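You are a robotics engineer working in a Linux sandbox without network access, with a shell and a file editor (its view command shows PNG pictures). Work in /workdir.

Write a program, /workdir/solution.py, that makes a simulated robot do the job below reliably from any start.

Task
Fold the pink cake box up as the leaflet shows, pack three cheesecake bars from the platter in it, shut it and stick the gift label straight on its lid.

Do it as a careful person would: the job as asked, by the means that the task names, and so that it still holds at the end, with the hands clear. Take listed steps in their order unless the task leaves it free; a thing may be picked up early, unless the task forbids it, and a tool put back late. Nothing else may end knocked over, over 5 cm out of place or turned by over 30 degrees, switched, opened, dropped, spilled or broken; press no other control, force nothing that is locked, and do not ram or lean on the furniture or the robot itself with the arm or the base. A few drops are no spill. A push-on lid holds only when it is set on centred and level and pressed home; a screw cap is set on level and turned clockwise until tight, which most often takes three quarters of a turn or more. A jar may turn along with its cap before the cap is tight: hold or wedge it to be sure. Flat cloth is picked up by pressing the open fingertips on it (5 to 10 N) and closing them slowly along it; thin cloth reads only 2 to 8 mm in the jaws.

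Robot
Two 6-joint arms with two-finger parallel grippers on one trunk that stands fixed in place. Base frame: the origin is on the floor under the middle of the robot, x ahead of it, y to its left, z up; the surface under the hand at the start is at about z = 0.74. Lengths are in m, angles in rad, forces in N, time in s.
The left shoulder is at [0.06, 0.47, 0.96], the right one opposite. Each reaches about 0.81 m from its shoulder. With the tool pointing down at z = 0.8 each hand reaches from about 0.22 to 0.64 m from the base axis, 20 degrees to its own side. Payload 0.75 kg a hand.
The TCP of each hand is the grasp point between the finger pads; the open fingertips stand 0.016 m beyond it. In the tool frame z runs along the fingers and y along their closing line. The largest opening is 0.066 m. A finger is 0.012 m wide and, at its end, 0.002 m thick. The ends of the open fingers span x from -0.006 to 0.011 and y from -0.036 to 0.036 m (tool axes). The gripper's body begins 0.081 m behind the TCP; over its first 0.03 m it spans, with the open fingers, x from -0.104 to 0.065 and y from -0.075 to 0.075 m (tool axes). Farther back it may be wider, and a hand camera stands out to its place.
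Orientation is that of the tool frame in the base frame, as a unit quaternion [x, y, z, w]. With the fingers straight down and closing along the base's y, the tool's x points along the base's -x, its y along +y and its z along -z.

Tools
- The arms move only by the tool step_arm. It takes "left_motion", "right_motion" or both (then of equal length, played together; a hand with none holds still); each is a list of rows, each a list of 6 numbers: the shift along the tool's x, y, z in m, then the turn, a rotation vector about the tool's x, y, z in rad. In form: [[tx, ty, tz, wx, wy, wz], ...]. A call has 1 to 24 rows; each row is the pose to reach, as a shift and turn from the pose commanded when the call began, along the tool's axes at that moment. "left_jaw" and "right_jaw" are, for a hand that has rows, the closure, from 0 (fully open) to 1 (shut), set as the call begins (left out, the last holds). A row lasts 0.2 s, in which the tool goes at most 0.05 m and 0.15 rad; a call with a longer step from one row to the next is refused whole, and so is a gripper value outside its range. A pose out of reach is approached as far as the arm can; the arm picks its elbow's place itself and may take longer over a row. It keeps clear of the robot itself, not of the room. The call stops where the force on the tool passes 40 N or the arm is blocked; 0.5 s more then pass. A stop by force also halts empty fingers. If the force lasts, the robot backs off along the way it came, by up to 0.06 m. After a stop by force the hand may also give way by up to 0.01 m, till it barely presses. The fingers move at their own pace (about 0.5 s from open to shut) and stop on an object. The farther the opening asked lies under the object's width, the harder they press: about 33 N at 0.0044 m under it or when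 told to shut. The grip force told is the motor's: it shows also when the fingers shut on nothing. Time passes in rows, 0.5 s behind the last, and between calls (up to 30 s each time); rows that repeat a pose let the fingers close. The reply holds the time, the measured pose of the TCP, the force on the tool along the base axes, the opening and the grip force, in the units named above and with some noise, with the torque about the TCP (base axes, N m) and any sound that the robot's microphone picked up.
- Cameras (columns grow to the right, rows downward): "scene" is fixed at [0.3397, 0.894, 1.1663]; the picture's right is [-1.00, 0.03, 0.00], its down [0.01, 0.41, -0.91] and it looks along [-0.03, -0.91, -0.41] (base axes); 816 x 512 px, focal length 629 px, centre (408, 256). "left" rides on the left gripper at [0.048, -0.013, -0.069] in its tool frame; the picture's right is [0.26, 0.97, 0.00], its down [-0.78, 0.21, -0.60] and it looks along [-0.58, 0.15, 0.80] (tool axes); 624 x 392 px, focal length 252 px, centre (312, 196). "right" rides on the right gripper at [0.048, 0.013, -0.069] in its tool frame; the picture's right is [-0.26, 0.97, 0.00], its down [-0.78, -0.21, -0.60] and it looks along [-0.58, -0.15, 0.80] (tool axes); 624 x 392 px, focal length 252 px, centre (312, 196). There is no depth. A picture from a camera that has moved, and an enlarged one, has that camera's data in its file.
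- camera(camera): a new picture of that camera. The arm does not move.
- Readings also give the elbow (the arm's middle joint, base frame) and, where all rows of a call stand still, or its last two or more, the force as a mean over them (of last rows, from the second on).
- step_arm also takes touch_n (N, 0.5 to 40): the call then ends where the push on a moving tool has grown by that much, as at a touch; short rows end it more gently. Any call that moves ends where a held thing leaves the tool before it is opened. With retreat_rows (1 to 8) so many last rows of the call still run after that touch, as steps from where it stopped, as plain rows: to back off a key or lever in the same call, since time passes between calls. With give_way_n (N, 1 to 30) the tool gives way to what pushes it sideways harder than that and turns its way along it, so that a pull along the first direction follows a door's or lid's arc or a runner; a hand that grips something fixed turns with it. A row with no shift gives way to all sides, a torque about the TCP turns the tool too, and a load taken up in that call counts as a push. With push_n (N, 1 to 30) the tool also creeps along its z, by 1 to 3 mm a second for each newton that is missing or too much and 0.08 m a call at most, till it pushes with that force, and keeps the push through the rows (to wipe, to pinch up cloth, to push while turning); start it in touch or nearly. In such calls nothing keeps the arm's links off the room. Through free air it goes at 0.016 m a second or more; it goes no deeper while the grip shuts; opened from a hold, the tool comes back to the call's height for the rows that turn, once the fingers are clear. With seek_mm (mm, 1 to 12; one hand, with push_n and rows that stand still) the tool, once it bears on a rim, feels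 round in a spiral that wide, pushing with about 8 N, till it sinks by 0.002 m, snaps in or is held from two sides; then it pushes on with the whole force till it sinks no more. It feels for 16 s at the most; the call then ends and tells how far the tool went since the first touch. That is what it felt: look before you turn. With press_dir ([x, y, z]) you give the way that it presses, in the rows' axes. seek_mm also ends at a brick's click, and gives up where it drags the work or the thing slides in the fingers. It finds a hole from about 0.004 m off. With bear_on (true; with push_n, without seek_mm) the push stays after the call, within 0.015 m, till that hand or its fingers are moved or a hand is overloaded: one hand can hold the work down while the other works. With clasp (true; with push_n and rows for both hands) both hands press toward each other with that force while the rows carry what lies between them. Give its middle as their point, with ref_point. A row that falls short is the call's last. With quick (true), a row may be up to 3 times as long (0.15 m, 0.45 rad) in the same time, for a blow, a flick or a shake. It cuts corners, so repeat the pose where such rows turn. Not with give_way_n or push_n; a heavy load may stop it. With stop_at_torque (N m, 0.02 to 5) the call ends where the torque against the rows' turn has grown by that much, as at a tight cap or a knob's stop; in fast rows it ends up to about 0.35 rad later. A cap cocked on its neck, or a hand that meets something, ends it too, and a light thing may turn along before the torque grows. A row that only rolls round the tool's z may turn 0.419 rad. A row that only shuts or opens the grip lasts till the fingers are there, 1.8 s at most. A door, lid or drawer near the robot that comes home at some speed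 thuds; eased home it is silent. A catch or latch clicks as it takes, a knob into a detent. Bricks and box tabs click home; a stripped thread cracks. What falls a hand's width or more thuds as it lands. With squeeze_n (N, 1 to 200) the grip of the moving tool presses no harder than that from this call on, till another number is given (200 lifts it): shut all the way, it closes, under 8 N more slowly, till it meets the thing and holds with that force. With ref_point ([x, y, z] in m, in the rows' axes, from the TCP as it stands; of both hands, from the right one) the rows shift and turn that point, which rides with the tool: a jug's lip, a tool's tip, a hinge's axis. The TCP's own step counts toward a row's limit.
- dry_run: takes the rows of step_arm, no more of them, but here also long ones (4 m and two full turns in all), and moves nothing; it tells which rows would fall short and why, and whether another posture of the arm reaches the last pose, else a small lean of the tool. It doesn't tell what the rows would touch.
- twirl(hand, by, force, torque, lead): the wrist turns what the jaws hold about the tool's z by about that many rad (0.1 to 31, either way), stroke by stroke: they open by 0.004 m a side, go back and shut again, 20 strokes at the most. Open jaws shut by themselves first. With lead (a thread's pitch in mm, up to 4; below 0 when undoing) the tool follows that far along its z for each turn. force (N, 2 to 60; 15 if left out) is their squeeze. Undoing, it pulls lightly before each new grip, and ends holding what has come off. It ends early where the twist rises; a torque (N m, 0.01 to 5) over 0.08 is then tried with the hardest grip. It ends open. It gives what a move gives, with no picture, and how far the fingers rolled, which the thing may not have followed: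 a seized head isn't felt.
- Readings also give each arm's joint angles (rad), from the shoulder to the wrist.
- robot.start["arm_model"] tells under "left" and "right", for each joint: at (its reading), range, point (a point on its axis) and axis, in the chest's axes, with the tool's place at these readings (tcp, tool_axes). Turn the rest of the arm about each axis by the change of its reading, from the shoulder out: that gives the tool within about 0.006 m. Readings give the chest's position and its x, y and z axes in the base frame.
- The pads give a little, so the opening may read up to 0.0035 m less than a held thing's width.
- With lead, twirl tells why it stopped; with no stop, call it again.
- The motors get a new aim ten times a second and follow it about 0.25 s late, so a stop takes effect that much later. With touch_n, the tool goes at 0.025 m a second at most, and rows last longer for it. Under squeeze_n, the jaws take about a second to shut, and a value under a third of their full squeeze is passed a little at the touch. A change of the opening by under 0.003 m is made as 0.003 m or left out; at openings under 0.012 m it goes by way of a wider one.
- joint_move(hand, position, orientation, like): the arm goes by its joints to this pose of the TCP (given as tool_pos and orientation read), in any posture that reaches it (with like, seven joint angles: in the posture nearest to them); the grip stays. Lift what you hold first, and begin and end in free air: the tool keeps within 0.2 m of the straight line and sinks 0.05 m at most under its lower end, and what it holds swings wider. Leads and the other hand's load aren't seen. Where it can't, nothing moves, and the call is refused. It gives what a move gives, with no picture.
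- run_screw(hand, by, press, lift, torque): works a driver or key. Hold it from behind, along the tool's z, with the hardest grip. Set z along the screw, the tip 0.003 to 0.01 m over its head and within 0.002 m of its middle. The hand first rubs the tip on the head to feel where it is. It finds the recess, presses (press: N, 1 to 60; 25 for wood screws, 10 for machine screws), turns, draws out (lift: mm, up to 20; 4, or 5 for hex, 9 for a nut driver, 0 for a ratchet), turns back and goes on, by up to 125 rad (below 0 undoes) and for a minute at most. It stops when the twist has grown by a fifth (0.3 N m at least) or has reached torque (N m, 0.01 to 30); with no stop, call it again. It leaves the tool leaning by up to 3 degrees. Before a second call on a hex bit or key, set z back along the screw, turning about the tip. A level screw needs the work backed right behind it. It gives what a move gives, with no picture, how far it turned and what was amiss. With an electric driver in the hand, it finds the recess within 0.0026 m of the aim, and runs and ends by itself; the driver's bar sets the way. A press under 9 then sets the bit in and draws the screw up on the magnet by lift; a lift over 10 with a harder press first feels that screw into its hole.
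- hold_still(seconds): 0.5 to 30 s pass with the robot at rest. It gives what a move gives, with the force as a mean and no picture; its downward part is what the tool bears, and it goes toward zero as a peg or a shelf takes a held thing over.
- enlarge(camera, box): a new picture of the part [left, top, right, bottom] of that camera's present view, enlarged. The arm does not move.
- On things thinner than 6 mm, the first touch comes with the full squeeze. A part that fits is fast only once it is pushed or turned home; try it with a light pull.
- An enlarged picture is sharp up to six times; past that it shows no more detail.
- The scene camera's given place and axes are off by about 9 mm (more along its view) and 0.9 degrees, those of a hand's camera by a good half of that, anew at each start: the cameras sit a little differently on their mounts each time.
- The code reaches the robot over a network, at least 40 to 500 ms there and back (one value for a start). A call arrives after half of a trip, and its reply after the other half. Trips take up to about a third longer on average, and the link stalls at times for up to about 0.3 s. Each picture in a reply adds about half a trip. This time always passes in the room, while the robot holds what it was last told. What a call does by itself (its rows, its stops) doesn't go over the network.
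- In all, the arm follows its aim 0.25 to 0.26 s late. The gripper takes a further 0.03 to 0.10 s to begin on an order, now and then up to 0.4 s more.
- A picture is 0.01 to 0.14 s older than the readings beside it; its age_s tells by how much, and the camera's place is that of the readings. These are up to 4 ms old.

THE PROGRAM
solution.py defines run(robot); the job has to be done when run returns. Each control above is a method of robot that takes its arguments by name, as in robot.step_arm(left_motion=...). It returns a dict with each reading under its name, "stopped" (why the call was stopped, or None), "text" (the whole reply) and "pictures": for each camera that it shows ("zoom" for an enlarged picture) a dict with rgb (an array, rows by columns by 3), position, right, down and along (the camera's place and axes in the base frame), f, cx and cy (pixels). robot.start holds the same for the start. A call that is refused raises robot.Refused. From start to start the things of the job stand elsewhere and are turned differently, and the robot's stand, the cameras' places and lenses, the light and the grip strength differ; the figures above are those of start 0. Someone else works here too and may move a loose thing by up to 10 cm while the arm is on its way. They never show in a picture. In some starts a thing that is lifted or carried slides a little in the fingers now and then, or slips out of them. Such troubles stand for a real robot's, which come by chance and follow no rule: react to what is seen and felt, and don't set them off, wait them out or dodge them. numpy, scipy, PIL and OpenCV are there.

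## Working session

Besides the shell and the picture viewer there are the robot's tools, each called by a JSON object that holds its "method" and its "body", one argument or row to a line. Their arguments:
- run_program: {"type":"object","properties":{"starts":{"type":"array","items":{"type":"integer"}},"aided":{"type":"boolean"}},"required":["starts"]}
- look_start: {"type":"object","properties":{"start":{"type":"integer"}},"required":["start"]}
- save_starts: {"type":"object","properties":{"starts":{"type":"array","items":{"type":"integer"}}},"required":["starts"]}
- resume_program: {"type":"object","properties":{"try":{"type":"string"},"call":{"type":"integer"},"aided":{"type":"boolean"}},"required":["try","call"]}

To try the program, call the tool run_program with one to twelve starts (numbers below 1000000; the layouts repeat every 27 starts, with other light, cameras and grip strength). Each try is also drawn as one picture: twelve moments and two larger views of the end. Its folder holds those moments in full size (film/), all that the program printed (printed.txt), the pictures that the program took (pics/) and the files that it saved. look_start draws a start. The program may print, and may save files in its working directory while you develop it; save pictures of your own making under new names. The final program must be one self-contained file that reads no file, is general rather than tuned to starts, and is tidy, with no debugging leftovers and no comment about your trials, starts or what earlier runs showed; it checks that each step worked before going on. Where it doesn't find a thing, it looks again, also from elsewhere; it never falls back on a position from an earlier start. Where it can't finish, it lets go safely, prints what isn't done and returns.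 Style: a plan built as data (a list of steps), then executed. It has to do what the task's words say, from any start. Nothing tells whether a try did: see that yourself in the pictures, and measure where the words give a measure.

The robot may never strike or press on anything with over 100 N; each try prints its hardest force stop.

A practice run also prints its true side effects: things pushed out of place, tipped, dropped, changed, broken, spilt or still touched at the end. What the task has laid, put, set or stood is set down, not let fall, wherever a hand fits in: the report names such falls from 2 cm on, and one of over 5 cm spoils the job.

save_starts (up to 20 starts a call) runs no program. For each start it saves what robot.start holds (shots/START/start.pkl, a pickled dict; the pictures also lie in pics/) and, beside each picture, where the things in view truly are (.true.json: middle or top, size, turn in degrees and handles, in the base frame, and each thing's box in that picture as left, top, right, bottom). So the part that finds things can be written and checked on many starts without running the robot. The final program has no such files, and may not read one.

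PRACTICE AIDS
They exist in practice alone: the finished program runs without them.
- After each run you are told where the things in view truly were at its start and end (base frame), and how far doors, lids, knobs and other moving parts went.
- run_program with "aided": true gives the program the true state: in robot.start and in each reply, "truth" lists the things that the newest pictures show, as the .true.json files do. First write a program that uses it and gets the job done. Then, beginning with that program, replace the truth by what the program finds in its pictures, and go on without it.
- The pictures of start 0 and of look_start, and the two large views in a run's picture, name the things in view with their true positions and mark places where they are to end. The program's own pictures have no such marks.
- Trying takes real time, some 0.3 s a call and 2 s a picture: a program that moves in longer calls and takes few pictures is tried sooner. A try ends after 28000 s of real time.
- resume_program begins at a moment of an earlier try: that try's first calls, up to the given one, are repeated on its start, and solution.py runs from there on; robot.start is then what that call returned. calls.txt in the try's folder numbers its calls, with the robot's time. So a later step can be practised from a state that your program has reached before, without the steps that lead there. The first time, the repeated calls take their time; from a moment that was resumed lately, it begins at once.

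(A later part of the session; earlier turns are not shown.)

```bash
cd /workdir; ls; ls runs | tail -8; wc -l src/*.py; for s in runs/076_start*; do echo $s; ls $s | head -20; done
```

```text
chk.py
ck
dev
devcfg.py
final.py
lay.py
mk.sh
mont.py
pics
runs
shots
solution.py
src
start0
075_start0
075_start2
075_start4
075_start9
076_start0
076_start2
076_start4
076_start9
   133 src/a_kin.py
   190 src/b_arm.py
   101 src/c_model.py
   199 src/d_sight.py
   107 src/dev.py
    92 src/e_things.py
   423 src/exp.py
   100 src/f_room.py
   219 src/g_bench.py
   395 src/h_job.py
    79 src/i_plan.py
  2038 total
runs/076_start0
calls.txt
film
film.png
log.txt
look0092.pkl
look0122.pkl
look0142.pkl
look0161.pkl
look0182.pkl
look0203.pkl
look0221.pkl
look0241.pkl
look0249.pkl
look0257.pkl
look0263.pkl
look0270.pkl
look0277.pkl
look0283.pkl
look0289.pkl
look0296.pkl
runs/076_start2
calls.txt
film
film.png
log.txt
look0045.pkl
look0080.pkl
look0115.pkl
look0141.pkl
look0161.pkl
look0181.pkl
look0199.pkl
look0223.pkl
look0242.pkl
look0270.pkl
look0290.pkl
look0311.pkl
look0336.pkl
look0380.pkl
look0433.pkl
look0475.pkl
runs/076_start4
calls.txt
film
film.png
log.txt
pics
printed.txt
solution.py
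runs/076_start9
calls.txt
film
film.png
log.txt
pics
printed.txt
solution.py
```

```bash
cd /workdir; cat src/a_kin.py src/b_arm.py
```

```text
import re
from collections import namedtuple

import cv2
import numpy as np
from scipy.ndimage import gaussian_filter1d, minimum_filter
from scipy.spatial.transform import Rotation

MM = 0.001
UP = np.array([0.0, 0.0, 1.0])
inv = np.linalg.inv
norm = np.linalg.norm


def unit(v):
    return np.asarray(v, float) / norm(v)


def turn(vector):
    """Rotation matrix of a rotation vector."""
    return cv2.Rodrigues(np.asarray(vector, float))[0]


def turn_of(R):
    """Rotation vector of a rotation matrix."""
    return Rotation.from_matrix(R).as_rotvec()


def pose(p=(0, 0, 0), R=np.eye(3)):
    T = np.eye(4)
    T[:3, :3], T[:3, 3] = R, p
    return T


def apply(T, points):
    return np.asarray(points, float) @ T[:3, :3].T + T[:3, 3]


def about(point, axis, degrees):
    """The motion that turns about a line."""
    R = turn(np.asarray(axis, float) * np.radians(degrees))
    return pose(np.asarray(point, float) - R @ point, R)


def blend(A, B, t):
    R = A[:3, :3] @ turn(t * turn_of(A[:3, :3].T @ B[:3, :3]))
    return pose(A[:3, 3] + t * (B[:3, 3] - A[:3, 3]), R)


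def axes(z, x):
    """Right-handed axes with this z and an x as near as can be to the given one."""
    z = unit(z)
    x = unit(np.asarray(x, float) - z * np.dot(x, z))
    return np.column_stack([x, np.cross(z, x), z])


def cosd(a):
    return np.cos(np.radians(a))


def sind(a):
    return np.sin(np.radians(a))


def wrap(degrees, period=360):
    return (degrees + period / 2) % period - period / 2


JOINTS = [0, 1, 3, 4, 5, 6]


class Chain:
    """Kinematics of one arm."""

    def __init__(self, model, chest):
        self.at = np.array(model['at'])[JOINTS]
        self.range = np.array(model['range'])[JOINTS]
        self.points = apply(chest, np.array(model['point'])[JOINTS])
        self.axes = np.array([unit(chest[:3, :3] @ model['axis'][j]) for j in JOINTS])
        R = Rotation.from_matrix(np.array(model['tool_axes']).T).as_matrix()
        self.tool = chest @ pose(model['tcp'], R)

    def forward(self, q):
        """Tool pose and Jacobian."""
        T, points, lines = np.eye(4), [], []
        for p, a, angle in zip(self.points, self.axes, q - self.at):
            points.append(apply(T, p))
            lines.append(T[:3, :3] @ a)
            R = turn(a * angle)
            T = T @ pose(p - R @ p, R)
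        T = T @ self.tool
        lines = np.array(lines)
        return T, np.vstack([np.cross(lines, T[:3, 3] - points).T, lines.T])

    def fk(self, q):
        return self.forward(q)[0]

    def ik(self, goal, q, free=False):
        """Joint angles near q for a pose, and by how much they miss it."""
        for _ in range(40):
            T, J = self.forward(q)
            miss = np.r_[goal[:3, 3] - T[:3, 3], turn_of(goal[:3, :3] @ T[:3, :3].T)]
            if np.abs(miss).max() < 1e-5:
                break
            step = np.linalg.solve(J.T @ J + 1e-5 * np.eye(6), J.T @ miss)
            q = q + step * min(1, 0.4 / np.abs(step).max())
            q = q if free else np.clip(q, *self.range.T)
        return q, norm(miss[:3]) + 0.1 * norm(miss[3:])

    def place(self, point, q):
        """The same wrist angles, with the first three joints set to bring the tool to a point."""
        for _ in range(12):
            T, J = self.forward(q)
            A = J[:3, :3]
            q = q + np.r_[np.linalg.solve(A.T @ A + 1e-3 * np.eye(3), A.T @ (point - T[:3, 3])), 0, 0, 0]
        return np.clip(q, *self.range.T)

    def stages(self, start, q_start, end, q_end):
        """Joint angles that take the tool along a line while the wrist goes evenly from one posture to another."""
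        count = int(np.ceil(max(norm(end - start) / 0.08, np.abs(q_end - q_start)[3:].max() / 0.5) - 1e-6))
        return [self.place(start + t * (end - start), q_start + t * (q_end - q_start)) for t in np.linspace(0, 1, count + 1)[1:]]

    def posture(self, goal, flipped=False):
        """Joint angles for a pose with the elbow up and the wrist bent down, or else turned over."""
        out = goal[:3, 3] - 0.2 * goal[:3, 2] - self.points[1]
        q = np.array([np.arctan2(out[1], out[0]) * self.axes[0, 2], 0.4, 1.2, 0, 1.4, 0])
        T, J = self.forward(q)
        level = turn(np.cross(goal[:3, 2], T[:3, 2])) @ goal[:3, 0]
        q[5] = np.arctan2(level @ T[:3, 1], level @ T[:3, 0]) * (J[3:, 5] @ T[:3, 2])
        q = self.ik(goal, q, free=True)[0]
        if flipped:
            q[3:] = q[3] + np.pi, -q[4], q[5] + np.pi
        return self.ik(goal, np.clip(wrap(q, 2 * np.pi), *self.range.T))


TIP = np.array([0.004, 0.0, 0.016])                  # middle of the fingertips, tool frame
STIFFNESS = np.array([80, 250, 220, 70, 103, 12.0])  # of the joints, N m / rad
DEAD_BAND = np.radians([0.3, 0.62, 0.4, 0.12, 0.1, 0.3])
SAG = np.radians([0, 1.8, 1.5, 0, 0, 0])             # per metre of lever


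class Trouble(Exception):
    """A step did not go as it should."""


class Arm:
    """One arm. `offset` corrects its joint readings, `push` is a force that it is to exert."""

    def __init__(self, name, start):
        self.name = name
        chest = pose(start['chest position'], np.array(start['chest axes']).T)
        self.chain = Chain(start['arm_model'][name], chest)
        self.offset, self.bias, self.heading = np.zeros(6), np.zeros(6), np.zeros(6)
        self.synced = False
        self.read(start)
        self.rest()

    def read(self, reply):
        get = lambda key: np.array(reply[f'{self.name}_{key}'])
        self.raw = pose(get('tool_pos'), Rotation.from_quat(get('orientation')).as_matrix())
        self.q = get('joint angles')[JOINTS]
        J, lever = self.levers(self.q)
        torques = J.T @ np.r_[get('ft_force'), get('ft_torque')]
        trust = 1 / (STIFFNESS * DEAD_BAND + 0.1)
        self.force = np.linalg.lstsq(lever.T * trust[:, None], torques * trust, rcond=None)[0]
        self.width = float(get('gripper_width'))

    def levers(self, q):
        """Jacobians of the tool and of the fingertips."""
        T, J = self.chain.forward(q)
        return J, J[:3] + np.cross(J[3:].T, T[:3, :3] @ TIP).T

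    def rest(self):
        """Take the place where the arm stands as its command."""
        self.command, self.goal, self.q_goal = self.raw, self.pose, self.q
        self.push = self.pushed = np.zeros(3)

    @property
    def pose(self):
        return self.chain.fk(self.q + self.offset) @ inv(self.chain.fk(self.q)) @ self.raw

    @property
    def tip(self):
        return apply(self.pose, TIP)

    def lead(self, path):
        """Commands that lead the soft joints along a path of true poses."""
        q, heading, commands = self.q_goal, self.heading, []
        for T, push in zip(path, np.linspace(self.pushed, self.push, len(path) + 1)[1:]):
            true, miss = self.chain.ik(T, q + self.offset)
            if miss > 0.004:
                raise Trouble(f'the {self.name} arm cannot reach {T[:3, 3].round(3)}')
            heading = np.clip(heading + (true - self.offset - q) / np.radians(0.15), -1, 1)
            q = true - self.offset
            J, lever = self.levers(q)
            ahead = heading * DEAD_BAND + SAG * J[2] + lever.T @ push / STIFFNESS
            commands.append(self.chain.fk(q + ahead + self.bias))
        return commands, q, heading


def subdivide(paths, step, angle):
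    """Cut paths of equal length into common short rows; their first poses are left out."""
    rows = {arm: [] for arm in paths}
    for legs in zip(*(zip(path, path[1:]) for path in paths.values())):
        size = max(max(norm(B[:3, 3] - A[:3, 3]) / step, norm(turn_of(A[:3, :3].T @ B[:3, :3])) / angle)
                   for A, B in legs)
        count = max(1, int(np.ceil(size - 1e-6)))
        for arm, (A, B) in zip(paths, legs):
            rows[arm] += [blend(A, B, (i + 1) / count) for i in range(count)]
    return rows


class Robot:
    """Both arms, moved in true poses."""

    def __init__(self, api):
        self.api = api
        self.left, self.right = Arm('left', api.start), Arm('right', api.start)
        self.arms = (self.left, self.right)
        self.heard = ''

    def note(self, reply):
        for arm in self.arms:
            arm.read(reply)
        self.heard += ' '.join(line for line in reply['text'].split('\n') if line.startswith('heard'))
        return reply

    def sync(self, arm, q=None):
        """Make the robot's commanded pose known, where the arm stands or at these joint angles."""
        T, q = (arm.raw, arm.q) if q is None else (arm.chain.fk(q), q)
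        self.note(self.api.joint_move(hand=arm.name, position=T[:3, 3].tolist(), like=np.insert(q, 2, 0).tolist(),
                                      orientation=Rotation.from_matrix(T[:3, :3]).as_quat().tolist()))
        arm.rest()
        arm.command, arm.synced = T, True

    def wait(self, seconds):
        self.note(self.api.hold_still(seconds=seconds))

    def play(self, rows, jaws, options):
        """Send one call of rows; tell how many of them were played and what stopped them."""
        call = dict(options)
        for arm in rows:
            steps = [inv(arm.command) @ T for T in rows[arm]]
            call[arm.name + '_motion'] = [np.r_[T[:3, 3], turn_of(T[:3, :3])].tolist() for T in steps]
            if arm in jaws:
                call[arm.name + '_jaw'] = float(np.clip(1 - jaws[arm] / 66, 0, 1))
        reply = self.note(self.api.step_arm(**call))
        stop = reply['stopped'] or ('out of reach' if 'out of reach' in reply['text'] else None)
        for arm in rows:
            arm.command = arm.raw if stop else rows[arm][-1]
        if reply['stopped']:  # a stop also takes back the command of the idle arm
            for arm in self.arms:
                arm.synced = False
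                if arm not in rows:
                    back, arm.command = arm.command, arm.raw
                    self.play(subdivide({arm: [arm.raw, back]}, 0.048, 0.145), {}, {})
        return stop

    def move(self, paths, jaws={}, step=0.03, learn=False, **options):
        """Play paths of equal length together, in rows of at most `step` metres."""
        paths = subdivide({arm: [arm.goal, *path] for arm, path in paths.items()}, step, 0.13)
        plans = {arm: arm.lead(path) for arm, path in paths.items()}
        rest, slips = {arm: plans[arm][0] for arm in paths}, 0
        while any(rest.values()):
            rows = subdivide({arm: [arm.command, *rest[arm]] for arm in paths}, 0.048, 0.145)
            stop = self.play({arm: rows[arm][:24] for arm in rows}, jaws, options)
            done = 24
            if stop and 'left the tool' in stop and slips < 4:
                done, slips = int(re.search(r'row (\d+)', stop).group(1)) - 1, slips + 1
            elif stop:
                for arm in rows:
                    arm.rest()
                raise Trouble(f'a move fell short: {stop}')
            rest = {arm: rows[arm][done:] for arm in rows}
        for arm, (_, q, heading) in plans.items():
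            arm.goal, arm.q_goal, arm.heading, arm.pushed = paths[arm][-1], q, heading, arm.push
            if learn:
                arm.bias += 0.7 * np.clip(q - arm.q, -0.02, 0.02)

    def go(self, arm, *path, jaw=None, push=None, **options):
        """Move one arm; `jaw` is the opening in mm, `push` the force to build up on the way."""
        if push is not None:
            arm.push = push * np.ones(3)
        self.move({arm: list(path)}, {} if jaw is None else {arm: jaw}, **options)

    def settle(self, arm, *path, **options):
        """Move through free air and take up what the arm falls short by."""
        self.go(arm, *path, learn=True, **options)
        for _ in range(2):
            if norm(arm.tip - apply(arm.goal, TIP)) > 1.5 * MM:
                self.go(arm, arm.goal, learn=True)

    def insist(self, arm, *path, along, most=8, within=1.0, **options):
        """Move against a spring, and push as hard as it takes to get there in one direction."""
        self.go(arm, *path, **options)
        for _ in range(3):
            short = (apply(arm.goal, TIP) - arm.tip) @ along
            if abs(short) < within * MM:
                break
            give = ((along @ arm.levers(arm.q)[1]) ** 2 / STIFFNESS).sum()
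            force = arm.push @ along
            self.go(arm, arm.goal, push=arm.push + along * (np.clip(force + 0.8 * short / give, -most, most) - force))

    def swing(self, arm, goal, flipped=False, jaw=None):
        """Go straight to a pose, with any large turn of the wrist made at the higher end, as its ranges allow."""
        q, miss = arm.chain.posture(goal, flipped)
        if miss > 0.004:
            raise Trouble(f'the {arm.name} arm cannot reach {goal[:3, 3].round(3)}')
        if not arm.synced:
            self.sync(arm)
        here, start, end = arm.q_goal + arm.offset, arm.goal[:3, 3], goal[:3, 3]
        high = start if start[2] > end[2] else end
        if here[4] * q[4] < 0:
            self.go(arm, arm.goal, *map(arm.chain.fk, arm.chain.stages(start, here, high, here)), step=0.04)
            for stage in arm.chain.stages(high, here, high, q):
                self.sync(arm, stage - arm.offset)
            legs = [(high, q, end, q)]
        elif np.abs(q - here)[3:].max() > 0.9:
            legs = [(start, here, high, here), (high, here, high, q), (high, q, end, q)]
        else:
            legs = [(start, here, end, q)]
        path = [arm.chain.fk(stage) for leg in legs for stage in arm.chain.stages(*leg)]
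        self.go(arm, *path[:-1], goal, jaw=jaw, step=0.04)
```

```bash
cd /workdir; cat src/c_model.py src/d_sight.py src/e_things.py
```

```text
TABLE = 0.74  # height of the table top
CARD = 2.8    # thickness of the card; the box is measured in mm, x to its right and y toward its lid


def both_sides(points):
    return points + [(-x, y) for x, y in points[::-1]]


def blank():
    """Each panel's parent, a point on its crease, the way that it lies from there, and its outline."""
    panels = {
        'base': (None, (0, 0), (0, 1), both_sides([(93.2, -56.5), (93.2, 56.5)])),
        'front': ('base', (0, -56.5), (0, -1), both_sides([(4, -109), (9, -113), (11, -119.5), (90, -119.5), (90, -56.5)])),
        'back': ('base', (0, 56.5), (0, 1), both_sides([(90, 56.5), (90, 119.5)])),
        'lid': ('back', (0, 119.5), (0, 1), both_sides([(81.8, 119.5), (81.8, 229.1)])),
        'tuck': ('lid', (0, 229.1), (0, 1), both_sides([(77.5, 229.1), (77.5, 266), (75.5, 275), (69, 283), (59, 285.5)])),
    }
    ear = [(90, 59.5), (138, 59.5), (141.5, 63), (141.5, 103), (116, 116), (90, 118)]
    wing = [(81.8, 123), (92, 124), (104, 130.5), (113, 138), (121, 147), (135.5, 169), (135.5, 204), (81.8, 223.5)]
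    for side, s in (('left', -1), ('right', 1)):
        for name, parent, crease, outline in (
                ('front ear', 'front', 90, [(x, -y) for x, y in ear]),
                ('back ear', 'back', 90, ear),
                ('wing', 'lid', 81.8, wing),
                ('outer', 'base', 93.2, [(93.2, -57.5), (156.3, -57.5), (156.3, 57.5), (93.2, 57.5)]),
                ('top', f'{side} outer', 156.3, [(156.3, -54), (163.2, -54), (163.2, 54), (156.3, 54)]),
                ('inner', f'{side} top', 163.2, [(163.2, -54), (224, -51), (224, 51), (163.2, 54)])):
            panels[f'{side} {name}'] = (parent, (s * crease, 0), (s, 0), [(s * x, y) for x, y in outline])
    return panels


def outline_points(outline, spacing):
    """Points round an outline with their directions; the corners get none."""
    points, ways = [], []
    for a, b in zip(np.array(outline, float), np.roll(outline, -1, axis=0)):
        count = max(1, round(norm(b - a) / spacing))
        points += [a + (b - a) * i / count for i in range(count)]
        ways += [(b - a) / max(norm(b - a), 1e-9) * (i > 0) for i in range(count)]
    return np.c_[points, np.full(len(points), CARD / 2)] * MM, np.c_[ways, np.zeros(len(ways))]


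PANELS = blank()
CREASES = list(PANELS)[1:]
OUTLINES = {name: outline_points(panel[3], 6) for name, panel in PANELS.items()}
OWNER = np.repeat(np.arange(len(PANELS)), [len(points) for points, _ in OUTLINES.values()])


def carries(crease, name):
    return name is not None and (name == crease or carries(crease, PANELS[name][0]))


CARRIES = np.array([[carries(crease, name) for crease in CREASES] for name in PANELS])


class Box:
    """Where the box stands and how far each crease is folded, in degrees."""

    def __init__(self, x, y, yaw, angles={}):
        self.place = np.array([x, y, yaw], float)
        self.angles = {name: angles.get(name, 0.0) for name in CREASES}
        self.frame = pose([x, y, TABLE], turn(UP * np.radians(yaw)))

    def changed(self, step):
        """The box with a step added to its place and angles."""
        turns = np.r_[step[3:], np.zeros(len(CREASES))]
        return Box(*self.place + step[:3], {name: self.angles[name] + t for name, t in zip(CREASES, turns)})

    def folded(self, angles):
        return Box(*self.place, {**self.angles, **angles})

    def frames(self):
        """What takes each panel from the flat blank to its place."""
        frames = {None: self.frame}
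        for name, (parent, point, way, _) in PANELS.items():
            frames[name] = frames[parent] @ about(np.array([*point, CARD / 2]) * MM, (way[1], -way[0], 0),
                                                  self.angles.get(name, 0))
        return frames

    def edges(self):
        """Points on the edges of all panels, with the directions of the edges and the panels' normals."""
        frames = self.frames()
        parts = [(apply(frames[name], points), ways @ frames[name][:3, :3].T, np.tile(frames[name][:3, 2], (len(ways), 1)))
                 for name, (points, ways) in OUTLINES.items()]
        return [np.vstack(part) for part in zip(*parts)]

    def twists(self):
        """How the box moves with a metre in x and y, a degree of yaw and a degree of each crease."""
        frames = self.frames()
        lines = [twist(self.frame[:3, 3], UP)]
        for name in CREASES:
            _, point, way, _ = PANELS[name]
            T = frames[name]
            lines.append(twist(apply(T, np.array([*point, CARD / 2]) * MM), T[:3, :3] @ (way[1], -way[0], 0)))
        return np.vstack([np.eye(6)[3:5], lines])


def twist(point, axis):
    """A turn of one degree about a line, as rotation vector and velocity at the origin."""
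    return np.radians(np.r_[axis, np.cross(point, axis)])


def disc(size):
    return cv2.getStructuringElement(cv2.MORPH_ELLIPSE, (size, size))


def opened(mask, size):
    return cv2.morphologyEx(mask.astype(np.uint8), cv2.MORPH_OPEN, disc(size))


def sample(image, pixels):
    """Interpolated values of an image at pixels in an array of rows and columns; nought outside it."""
    return cv2.remap(image.astype(np.float32, copy=False), pixels.astype(np.float32), None, cv2.INTER_LINEAR)


class Camera:
    """A camera with the error of its mount (m, degrees) and the colour that the table has in it."""

    def __init__(self, name, arm=None):
        self.name, self.arm = name, arm
        self.mount, self.white = np.zeros(6), None

    def spread(self):
        """How far the mount and the joint readings may be off."""
        return np.r_[np.array([5, 5, 8]) * MM, [0.7] * 3, [1.8] * 6 * bool(self.arm)]

    def errors(self):
        return np.r_[self.mount, np.degrees(self.arm.offset) if self.arm else []]

    def correct(self, step):
        self.mount = self.mount + step[:6]
        if self.arm:
            self.arm.offset = self.arm.offset + np.radians(step[6:])


class View:
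    """One picture, with its pixels sorted by colour."""

    def __init__(self, camera, picture, q=None):
        self.camera, self.q = camera, q
        self.told = pose(picture['position'], Rotation.from_matrix(
            np.array([picture['right'], picture['down'], picture['along']]).T).as_matrix())
        self.f, self.centre = picture['f'], np.array([picture['cx'], picture['cy']]) - 0.5
        self.update()
        rgb = cv2.GaussianBlur(picture['rgb'].astype(np.float32), (0, 0), 0.7) + 2
        self.shape = rgb.shape[:2]
        if camera.white is None:
            grey = rgb[(np.abs(np.log(rgb / rgb[..., 1:2])).max(2) < 0.14) & (rgb[..., 1] > 90)]
            camera.white = np.median(grey[grey[:, 1] >= np.median(grey[:, 1])], axis=0)
        self.rgb = rgb / camera.white
        r, g, b = self.rgb.transpose(2, 0, 1)
        redness, blueness = np.log(r / g), np.log(b / g)
        self.blush, self.light, self.whiteness = r - g, r, np.minimum(g, b)
        self.dark = cv2.dilate(opened((r < 0.4) & (redness < 0.36), 5), disc(5))
        self.pink = opened((redness > 0.17) & (redness < 0.85) & (blueness > -0.02) & (r > 0.2), 3) & (1 - self.dark)
        self.red = opened(redness > 0.85, 2)
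        self.clear = (1 - self.dark) & (1 - self.pink)
        self.evidence = cv2.resize(self.pink.astype(np.float32) - self.clear, None, fx=0.25, fy=0.25, interpolation=cv2.INTER_AREA)

    def update(self):
        """Work out the camera's true pose."""
        camera = self.camera
        self.pose = self.told @ pose(camera.mount[:3], turn(np.radians(camera.mount[3:])))
        if camera.arm:
            chain = camera.arm.chain
            self.pose = chain.fk(self.q + camera.arm.offset) @ inv(chain.fk(self.q)) @ self.pose
        self.eye = self.pose[:3, 3]

    def twists(self):
        """How the camera moves with each of its errors."""
        lines = [np.r_[0, 0, 0, axis] for axis in self.pose[:3, :3].T] + [twist(self.eye, axis) for axis in self.pose[:3, :3].T]
        if self.camera.arm:
            T, J = self.camera.arm.chain.forward(self.q + self.camera.arm.offset)
            lines += [np.radians(np.r_[j[3:], j[:3] + np.cross(T[:3, 3], j[3:])]) for j in J.T]
        return np.array(lines)

    def project(self, points):
        local = (points - self.eye) @ self.pose[:3, :3]
        return self.centre + self.f * local[..., :2] / np.maximum(local[..., 2:], 0.01)

    def ground(self, pixels, height):
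        """Where pixels lie if they are at this height."""
        rays = np.c_[(np.asarray(pixels) - self.centre) / self.f, np.ones(len(pixels))] @ self.pose[:3, :3].T
        return self.eye + rays * (height - self.eye[2]) / np.minimum(rays[:, 2:], -1e-3)

    def facing(self, edges):
        """The edge points, taken to the side of the card that the camera sees."""
        points, _, normals = edges
        return points + normals * CARD / 2 * MM * np.sign(((self.eye - points) * normals).sum(1, keepdims=True))

    def silhouette(self, points, scale=1):
        mask = np.zeros((self.shape[0] // scale, self.shape[1] // scale), np.uint8)
        pixels = np.clip((self.project(points) + 0.5) / scale - 0.5, -2000, 2000)
        for panel in np.split(np.round(pixels * 8).astype(np.int32), np.flatnonzero(np.diff(OWNER)) + 1):
            cv2.fillPoly(mask, [panel], 1, shift=3)
        return mask

    def overlap(self, points):
        """The pink that a box's silhouette covers, less the background that it covers."""
        return float((self.silhouette(points, 4) * self.evidence).sum())

    def borders(self, edges, reach):
        """Seek the pink's border across the silhouette. Gives the edge points that have one, their pixels on
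        it and its outward normals, and how many points were sought."""
        points = self.facing(edges)
        mask, pixels = self.silhouette(points), self.project(points)
        normals = (self.project(points + edges[1] * MM) - pixels)[:, ::-1] * (1, -1)
        normals /= norm(normals, axis=1, keepdims=True) + 1e-9
        across = lambda image, t: sample(image, pixels[:, None] + normals[:, None] * np.array(t)[:, None])
        covered = across(mask, [-3, -2, 2, 3])
        normals *= np.sign(covered @ (1, 1, -1, -1))[:, None]
        in_sight = across(1 - self.dark, [-4, 0, 4]).min(1) > 0.9
        sought = in_sight & (np.abs(covered @ (1, 1, -1, -1)) > 1.5)
        t = np.arange(-reach, reach + 0.1, 0.5)
        fall = across(self.blush, t - 1) - across(self.blush, t + 1)
        fits = (across(self.pink, t - 3) > 0.5) & (across(self.clear, t + 3) > 0.5) & (fall > 0.04)
        worth = fall * fits * np.exp(-(t / reach) ** 2)
        best = worth.argmax(1)[:, None]
        weight = np.maximum(fall - 0.6 * np.take_along_axis(fall, best, 1), 0) * (np.abs(t - t[best]) <= 2)
        shift = (weight @ t) / (weight.sum(1) + 1e-9)
        found = np.flatnonzero(sought & (worth.max(1) > 0))
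        return found, (pixels + normals * shift[:, None])[found], normals[found], int(sought.sum())

    def misfit(self, edges, found, pixels, normals):
        """How far the borders lie outside the edges (pixels), and how that shrinks with a twist of the edges."""
        points = self.facing(edges)[found]
        local = (points - self.eye) @ self.pose[:3, :3]
        slope = np.c_[normals, -(normals * local[:, :2]).sum(1) / local[:, 2]] * self.f / local[:, 2:] @ self.pose[:3, :3].T
        return ((pixels - self.project(points)) * normals).sum(1), np.c_[np.cross(points, slope), slope]


def climb(box, views, steps):
    """Shift and turn a box for as long as it covers more pink; gives the score too."""
    local = apply(inv(box.frame), box.edges()[0])
    score = lambda trial: sum(view.overlap(apply(trial.frame, local)) for view in views)
    best = score(box)
    for step in steps:
        moves = np.vstack([np.eye(3), -np.eye(3)]) * (step * MM, step * MM, step / 2.5)
        for _ in range(12):
            before = best
            for move in moves:
                trial = box.changed(move)
                value = score(trial)
                if value > best:
                    box, best = trial, value
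            if best == before:
                break
    return best, box


def fit(box, views, spread, reaches, cameras=(), first=None, trust=0.5):
    """Fit a box to the pink's borders, within the spread of its place and angles. The given cameras are
    corrected along with it; `first` has a box for each view to seek the first borders from.
    Gives the box, the spread that is left and the share of its silhouette that lies on a border."""
    size = len(spread)
    starts = dict(zip(cameras, np.cumsum([size] + [len(camera.spread()) for camera in cameras])))
    spread, moved = np.concatenate([spread] + [camera.spread() for camera in cameras]), np.zeros(size)
    for reach in reaches:
        borders = [view.borders(guess.edges(), reach) for view, guess in zip(views, first or [box] * len(views))]
        for scale in (30, 10, 4, 2) if first else (reach / 2, reach / 4):
            H = np.diag(spread ** -2.0)
            pull = -H @ np.concatenate([moved] + [camera.errors() for camera in cameras])
            edges, twists, hits = box.edges(), box.twists(), 0
            for view, (found, pixels, normals, _) in zip(views, borders):
                miss, slopes = view.misfit(edges, found, pixels, normals)
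                J = np.zeros((len(found), len(spread)))
                J[:, :size] = (slopes @ twists.T * np.c_[np.ones((len(found), 3)), CARRIES[OWNER[found]]])[:, :size]
                if view.camera in starts:
                    J[:, starts[view.camera]:][:, :len(view.camera.spread())] = -slopes @ view.twists().T
                weight = trust / (1 + (miss / scale) ** 2)
                H, pull, hits = H + J.T * weight @ J, pull + J.T @ (weight * miss), hits + (np.abs(miss) < 2).sum()
            step = np.linalg.solve(H, pull)
            box, moved = box.changed(step[:size]), moved + step[:size]
            for camera, start in starts.items():
                camera.correct(step[start:start + len(camera.spread())])
            for view in views if cameras else ():
                view.update()
        first = None
    return box, np.sqrt(np.diag(inv(H)))[:size], hits / max(1, sum(border[3] for border in borders))


def find_blank(views):
    """The flat blank, wherever it lies and however it is turned."""
    xy = np.mgrid[0.1:0.62:0.01, -0.35:0.45:0.01].transpose(1, 2, 0)
    spots = np.dstack([xy, np.full(xy.shape[:2], TABLE)])
    votes = sum(sample(view.pink, view.project(spots)) - sample(view.clear, view.project(spots)) for view in views)
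    if (votes > 0).sum() < 100:
        raise Trouble('the blank is not in sight')
    x, y = np.median(xy[votes > 0], axis=0)
    seeds = [Box(x + 0.05 * sind(yaw), y - 0.05 * cosd(yaw), yaw) for yaw in range(-180, 180, 30)]
    return max((climb(seed, views, (24, 10)) for seed in seeds), key=lambda result: result[0])[1]


def calibrate(views):
    """Find the blank and, from its outline in all views, the errors of the cameras and of the joint readings."""
    box = find_blank(views[::3])
    first = [fit(climb(box, [view], (10, 4))[1], [view], [0.02, 0.02, 5], (10, 6))[0] for view in views]
    cameras = list(dict.fromkeys(view.camera for view in views))
    return fit(box, views, [0.1, 0.1, 20], (8, 8, 5, 3, 3), cameras, first)


BAR = np.array([86, 40, 25])  # mm
LABEL = np.array([70, 90])
FEEDER_TOP = 0.815


def flat(x, y, z, yaw):
    return pose([x, y, z], turn(UP * np.radians(yaw)))


def yaw_of(T):
    return np.degrees(np.arctan2(T[1, 0], T[0, 0]))


def plane(x, y, z):
    """A grid of level points, from two slices."""
    x, y = np.mgrid[x, y]
    return np.dstack([x, y, np.full(x.shape, z)])


def red_patches(view):
    """The red patches on the table, each as the frame (x along it) and the size in mm of its outline."""
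    patches = []
    mask = cv2.morphologyEx(view.red, cv2.MORPH_CLOSE, disc(3))
    for contour in cv2.findContours(mask, cv2.RETR_EXTERNAL, cv2.CHAIN_APPROX_NONE)[0]:
        points = view.ground(contour[:, 0], TABLE + 0.029)[:, :2]
        (x, y), size, yaw = cv2.minAreaRect((points / MM).astype(np.float32))
        if 150 < x < 720 and -200 < y < 750 and min(size) > 12:
            patches.append((flat(x * MM, y * MM, TABLE, yaw + 90 * (size[1] > size[0])), np.sort(size)[::-1]))
    return patches


def find_bars(view):
    """The bars whose red tops are seen whole."""
    return [frame for frame, size in red_patches(view) if np.abs(size - BAR[:2]).max() < 9]


def label_contrast(view, image, frames, inner, outer):
    """For labels in these frames, by how much an image falls on each side between two distances (mm) from the edge."""
    t = np.linspace(-0.85, 0.85, 14)
    sides = [(np.c_[t, 0 * t + s], (0, s)) for s in (-1, 1)] + [(np.c_[0 * t + s, t], (s, 0)) for s in (-1, 1)]
    points = np.array([[np.c_[side * LABEL / 2 + d * np.array(out), 0 * t] for side, out in sides] for d in (inner, outer)]) * MM
    seen = sample(image, np.array([view.project(apply(T, points.reshape(-1, 3))) for T in frames]))
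    seen = seen.reshape(len(frames), 2, 4, -1).mean(3)
    return seen[:, 0] - seen[:, 1]


def refine_label(view, frame):
    """The label's frame near a guess, or None unless its white edge and its red border show all round."""
    moves = np.mgrid[-2:3, -2:3, -2:3].reshape(3, -1).T
    for step in (3, 1.5, 1.5, 0.5):
        frames = [frame @ flat(x * MM, y * MM, 0, yaw) for x, y, yaw in moves * step]
        contrast = label_contrast(view, view.whiteness, frames, -1.2, 1.2)
        best = contrast.sum(1).argmax()
        frame = frames[best]
    border = label_contrast(view, view.blush, [frame], -4.2, -8.5)
    return frame if border.min() > 0.008 and contrast[best, 1:].min() > 0.2 else None


def find_label(view):
    """The label on its feeder, with y toward the top of its text, or None."""
    spots = plane(slice(0.1, 0.82, 0.003), slice(-0.68, -0.05, 0.003), FEEDER_TOP)
    pixels = view.project(spots)
    image = np.minimum(sample(view.whiteness, pixels), 0.9) + 0.5 * (1 - sample(np.ones(view.shape), pixels))
    offsets, best = plane(slice(-108, 109, 3), slice(-108, 109, 3), 0), (-np.inf, None)
    for yaw in range(-156, -23, 4):
        x, y, _ = (offsets @ turn(UP * np.radians(yaw))).transpose(2, 0, 1)
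        label = (np.abs(x) < 35) & (np.abs(y) < 45)
        feeder = (np.abs(x) < 52) & (np.abs(y - 35) < 52) & ~label
        score = cv2.filter2D(image, -1, label / label.sum() - feeder / feeder.sum())
        if score.max() > best[0]:
            best = score.max(), flat(*spots.reshape(-1, 3)[score.argmax()], yaw)
    return refine_label(view, best[1]) if best[0] > 0.45 else None


def find_leaflet(views):
    """A frame on the shadow where the leaflet's stand meets the table, with x pointing away, or None."""
    spots = plane(slice(0.5, 0.86, 0.002), slice(-0.3, 0.3, 0.004), TABLE)
    shade = count = 0
    for view in views:
        pixels = view.project(spots)
        light = cv2.blur(sample(view.light, pixels), (3, 2))
        clear = cv2.erode((sample(view.clear, pixels) > 0.9).astype(np.uint8), np.ones((15, 3)))
        dip = np.minimum(np.roll(light, 6, 0), np.roll(light, -5, 0)) - light
        shade, count = shade + clear * np.clip(dip, -0.05, 0.1), count + clear
    shade = shade / (count + 0.5)
    rows, columns = np.indices(shade.shape)
    lines = [(sample(shade, np.dstack([columns, rows + slope * spots[..., 1] / 0.002])).mean(1), slope)
             for slope in np.arange(-0.25, 0.25, 0.01)]
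    depth, slope = max(lines, key=lambda line: line[0].max())
    return flat(spots[depth.argmax(), 0, 0] - 0.003, 0, TABLE, -np.degrees(np.arctan(slope))) if depth.max() > 0.01 else None
```

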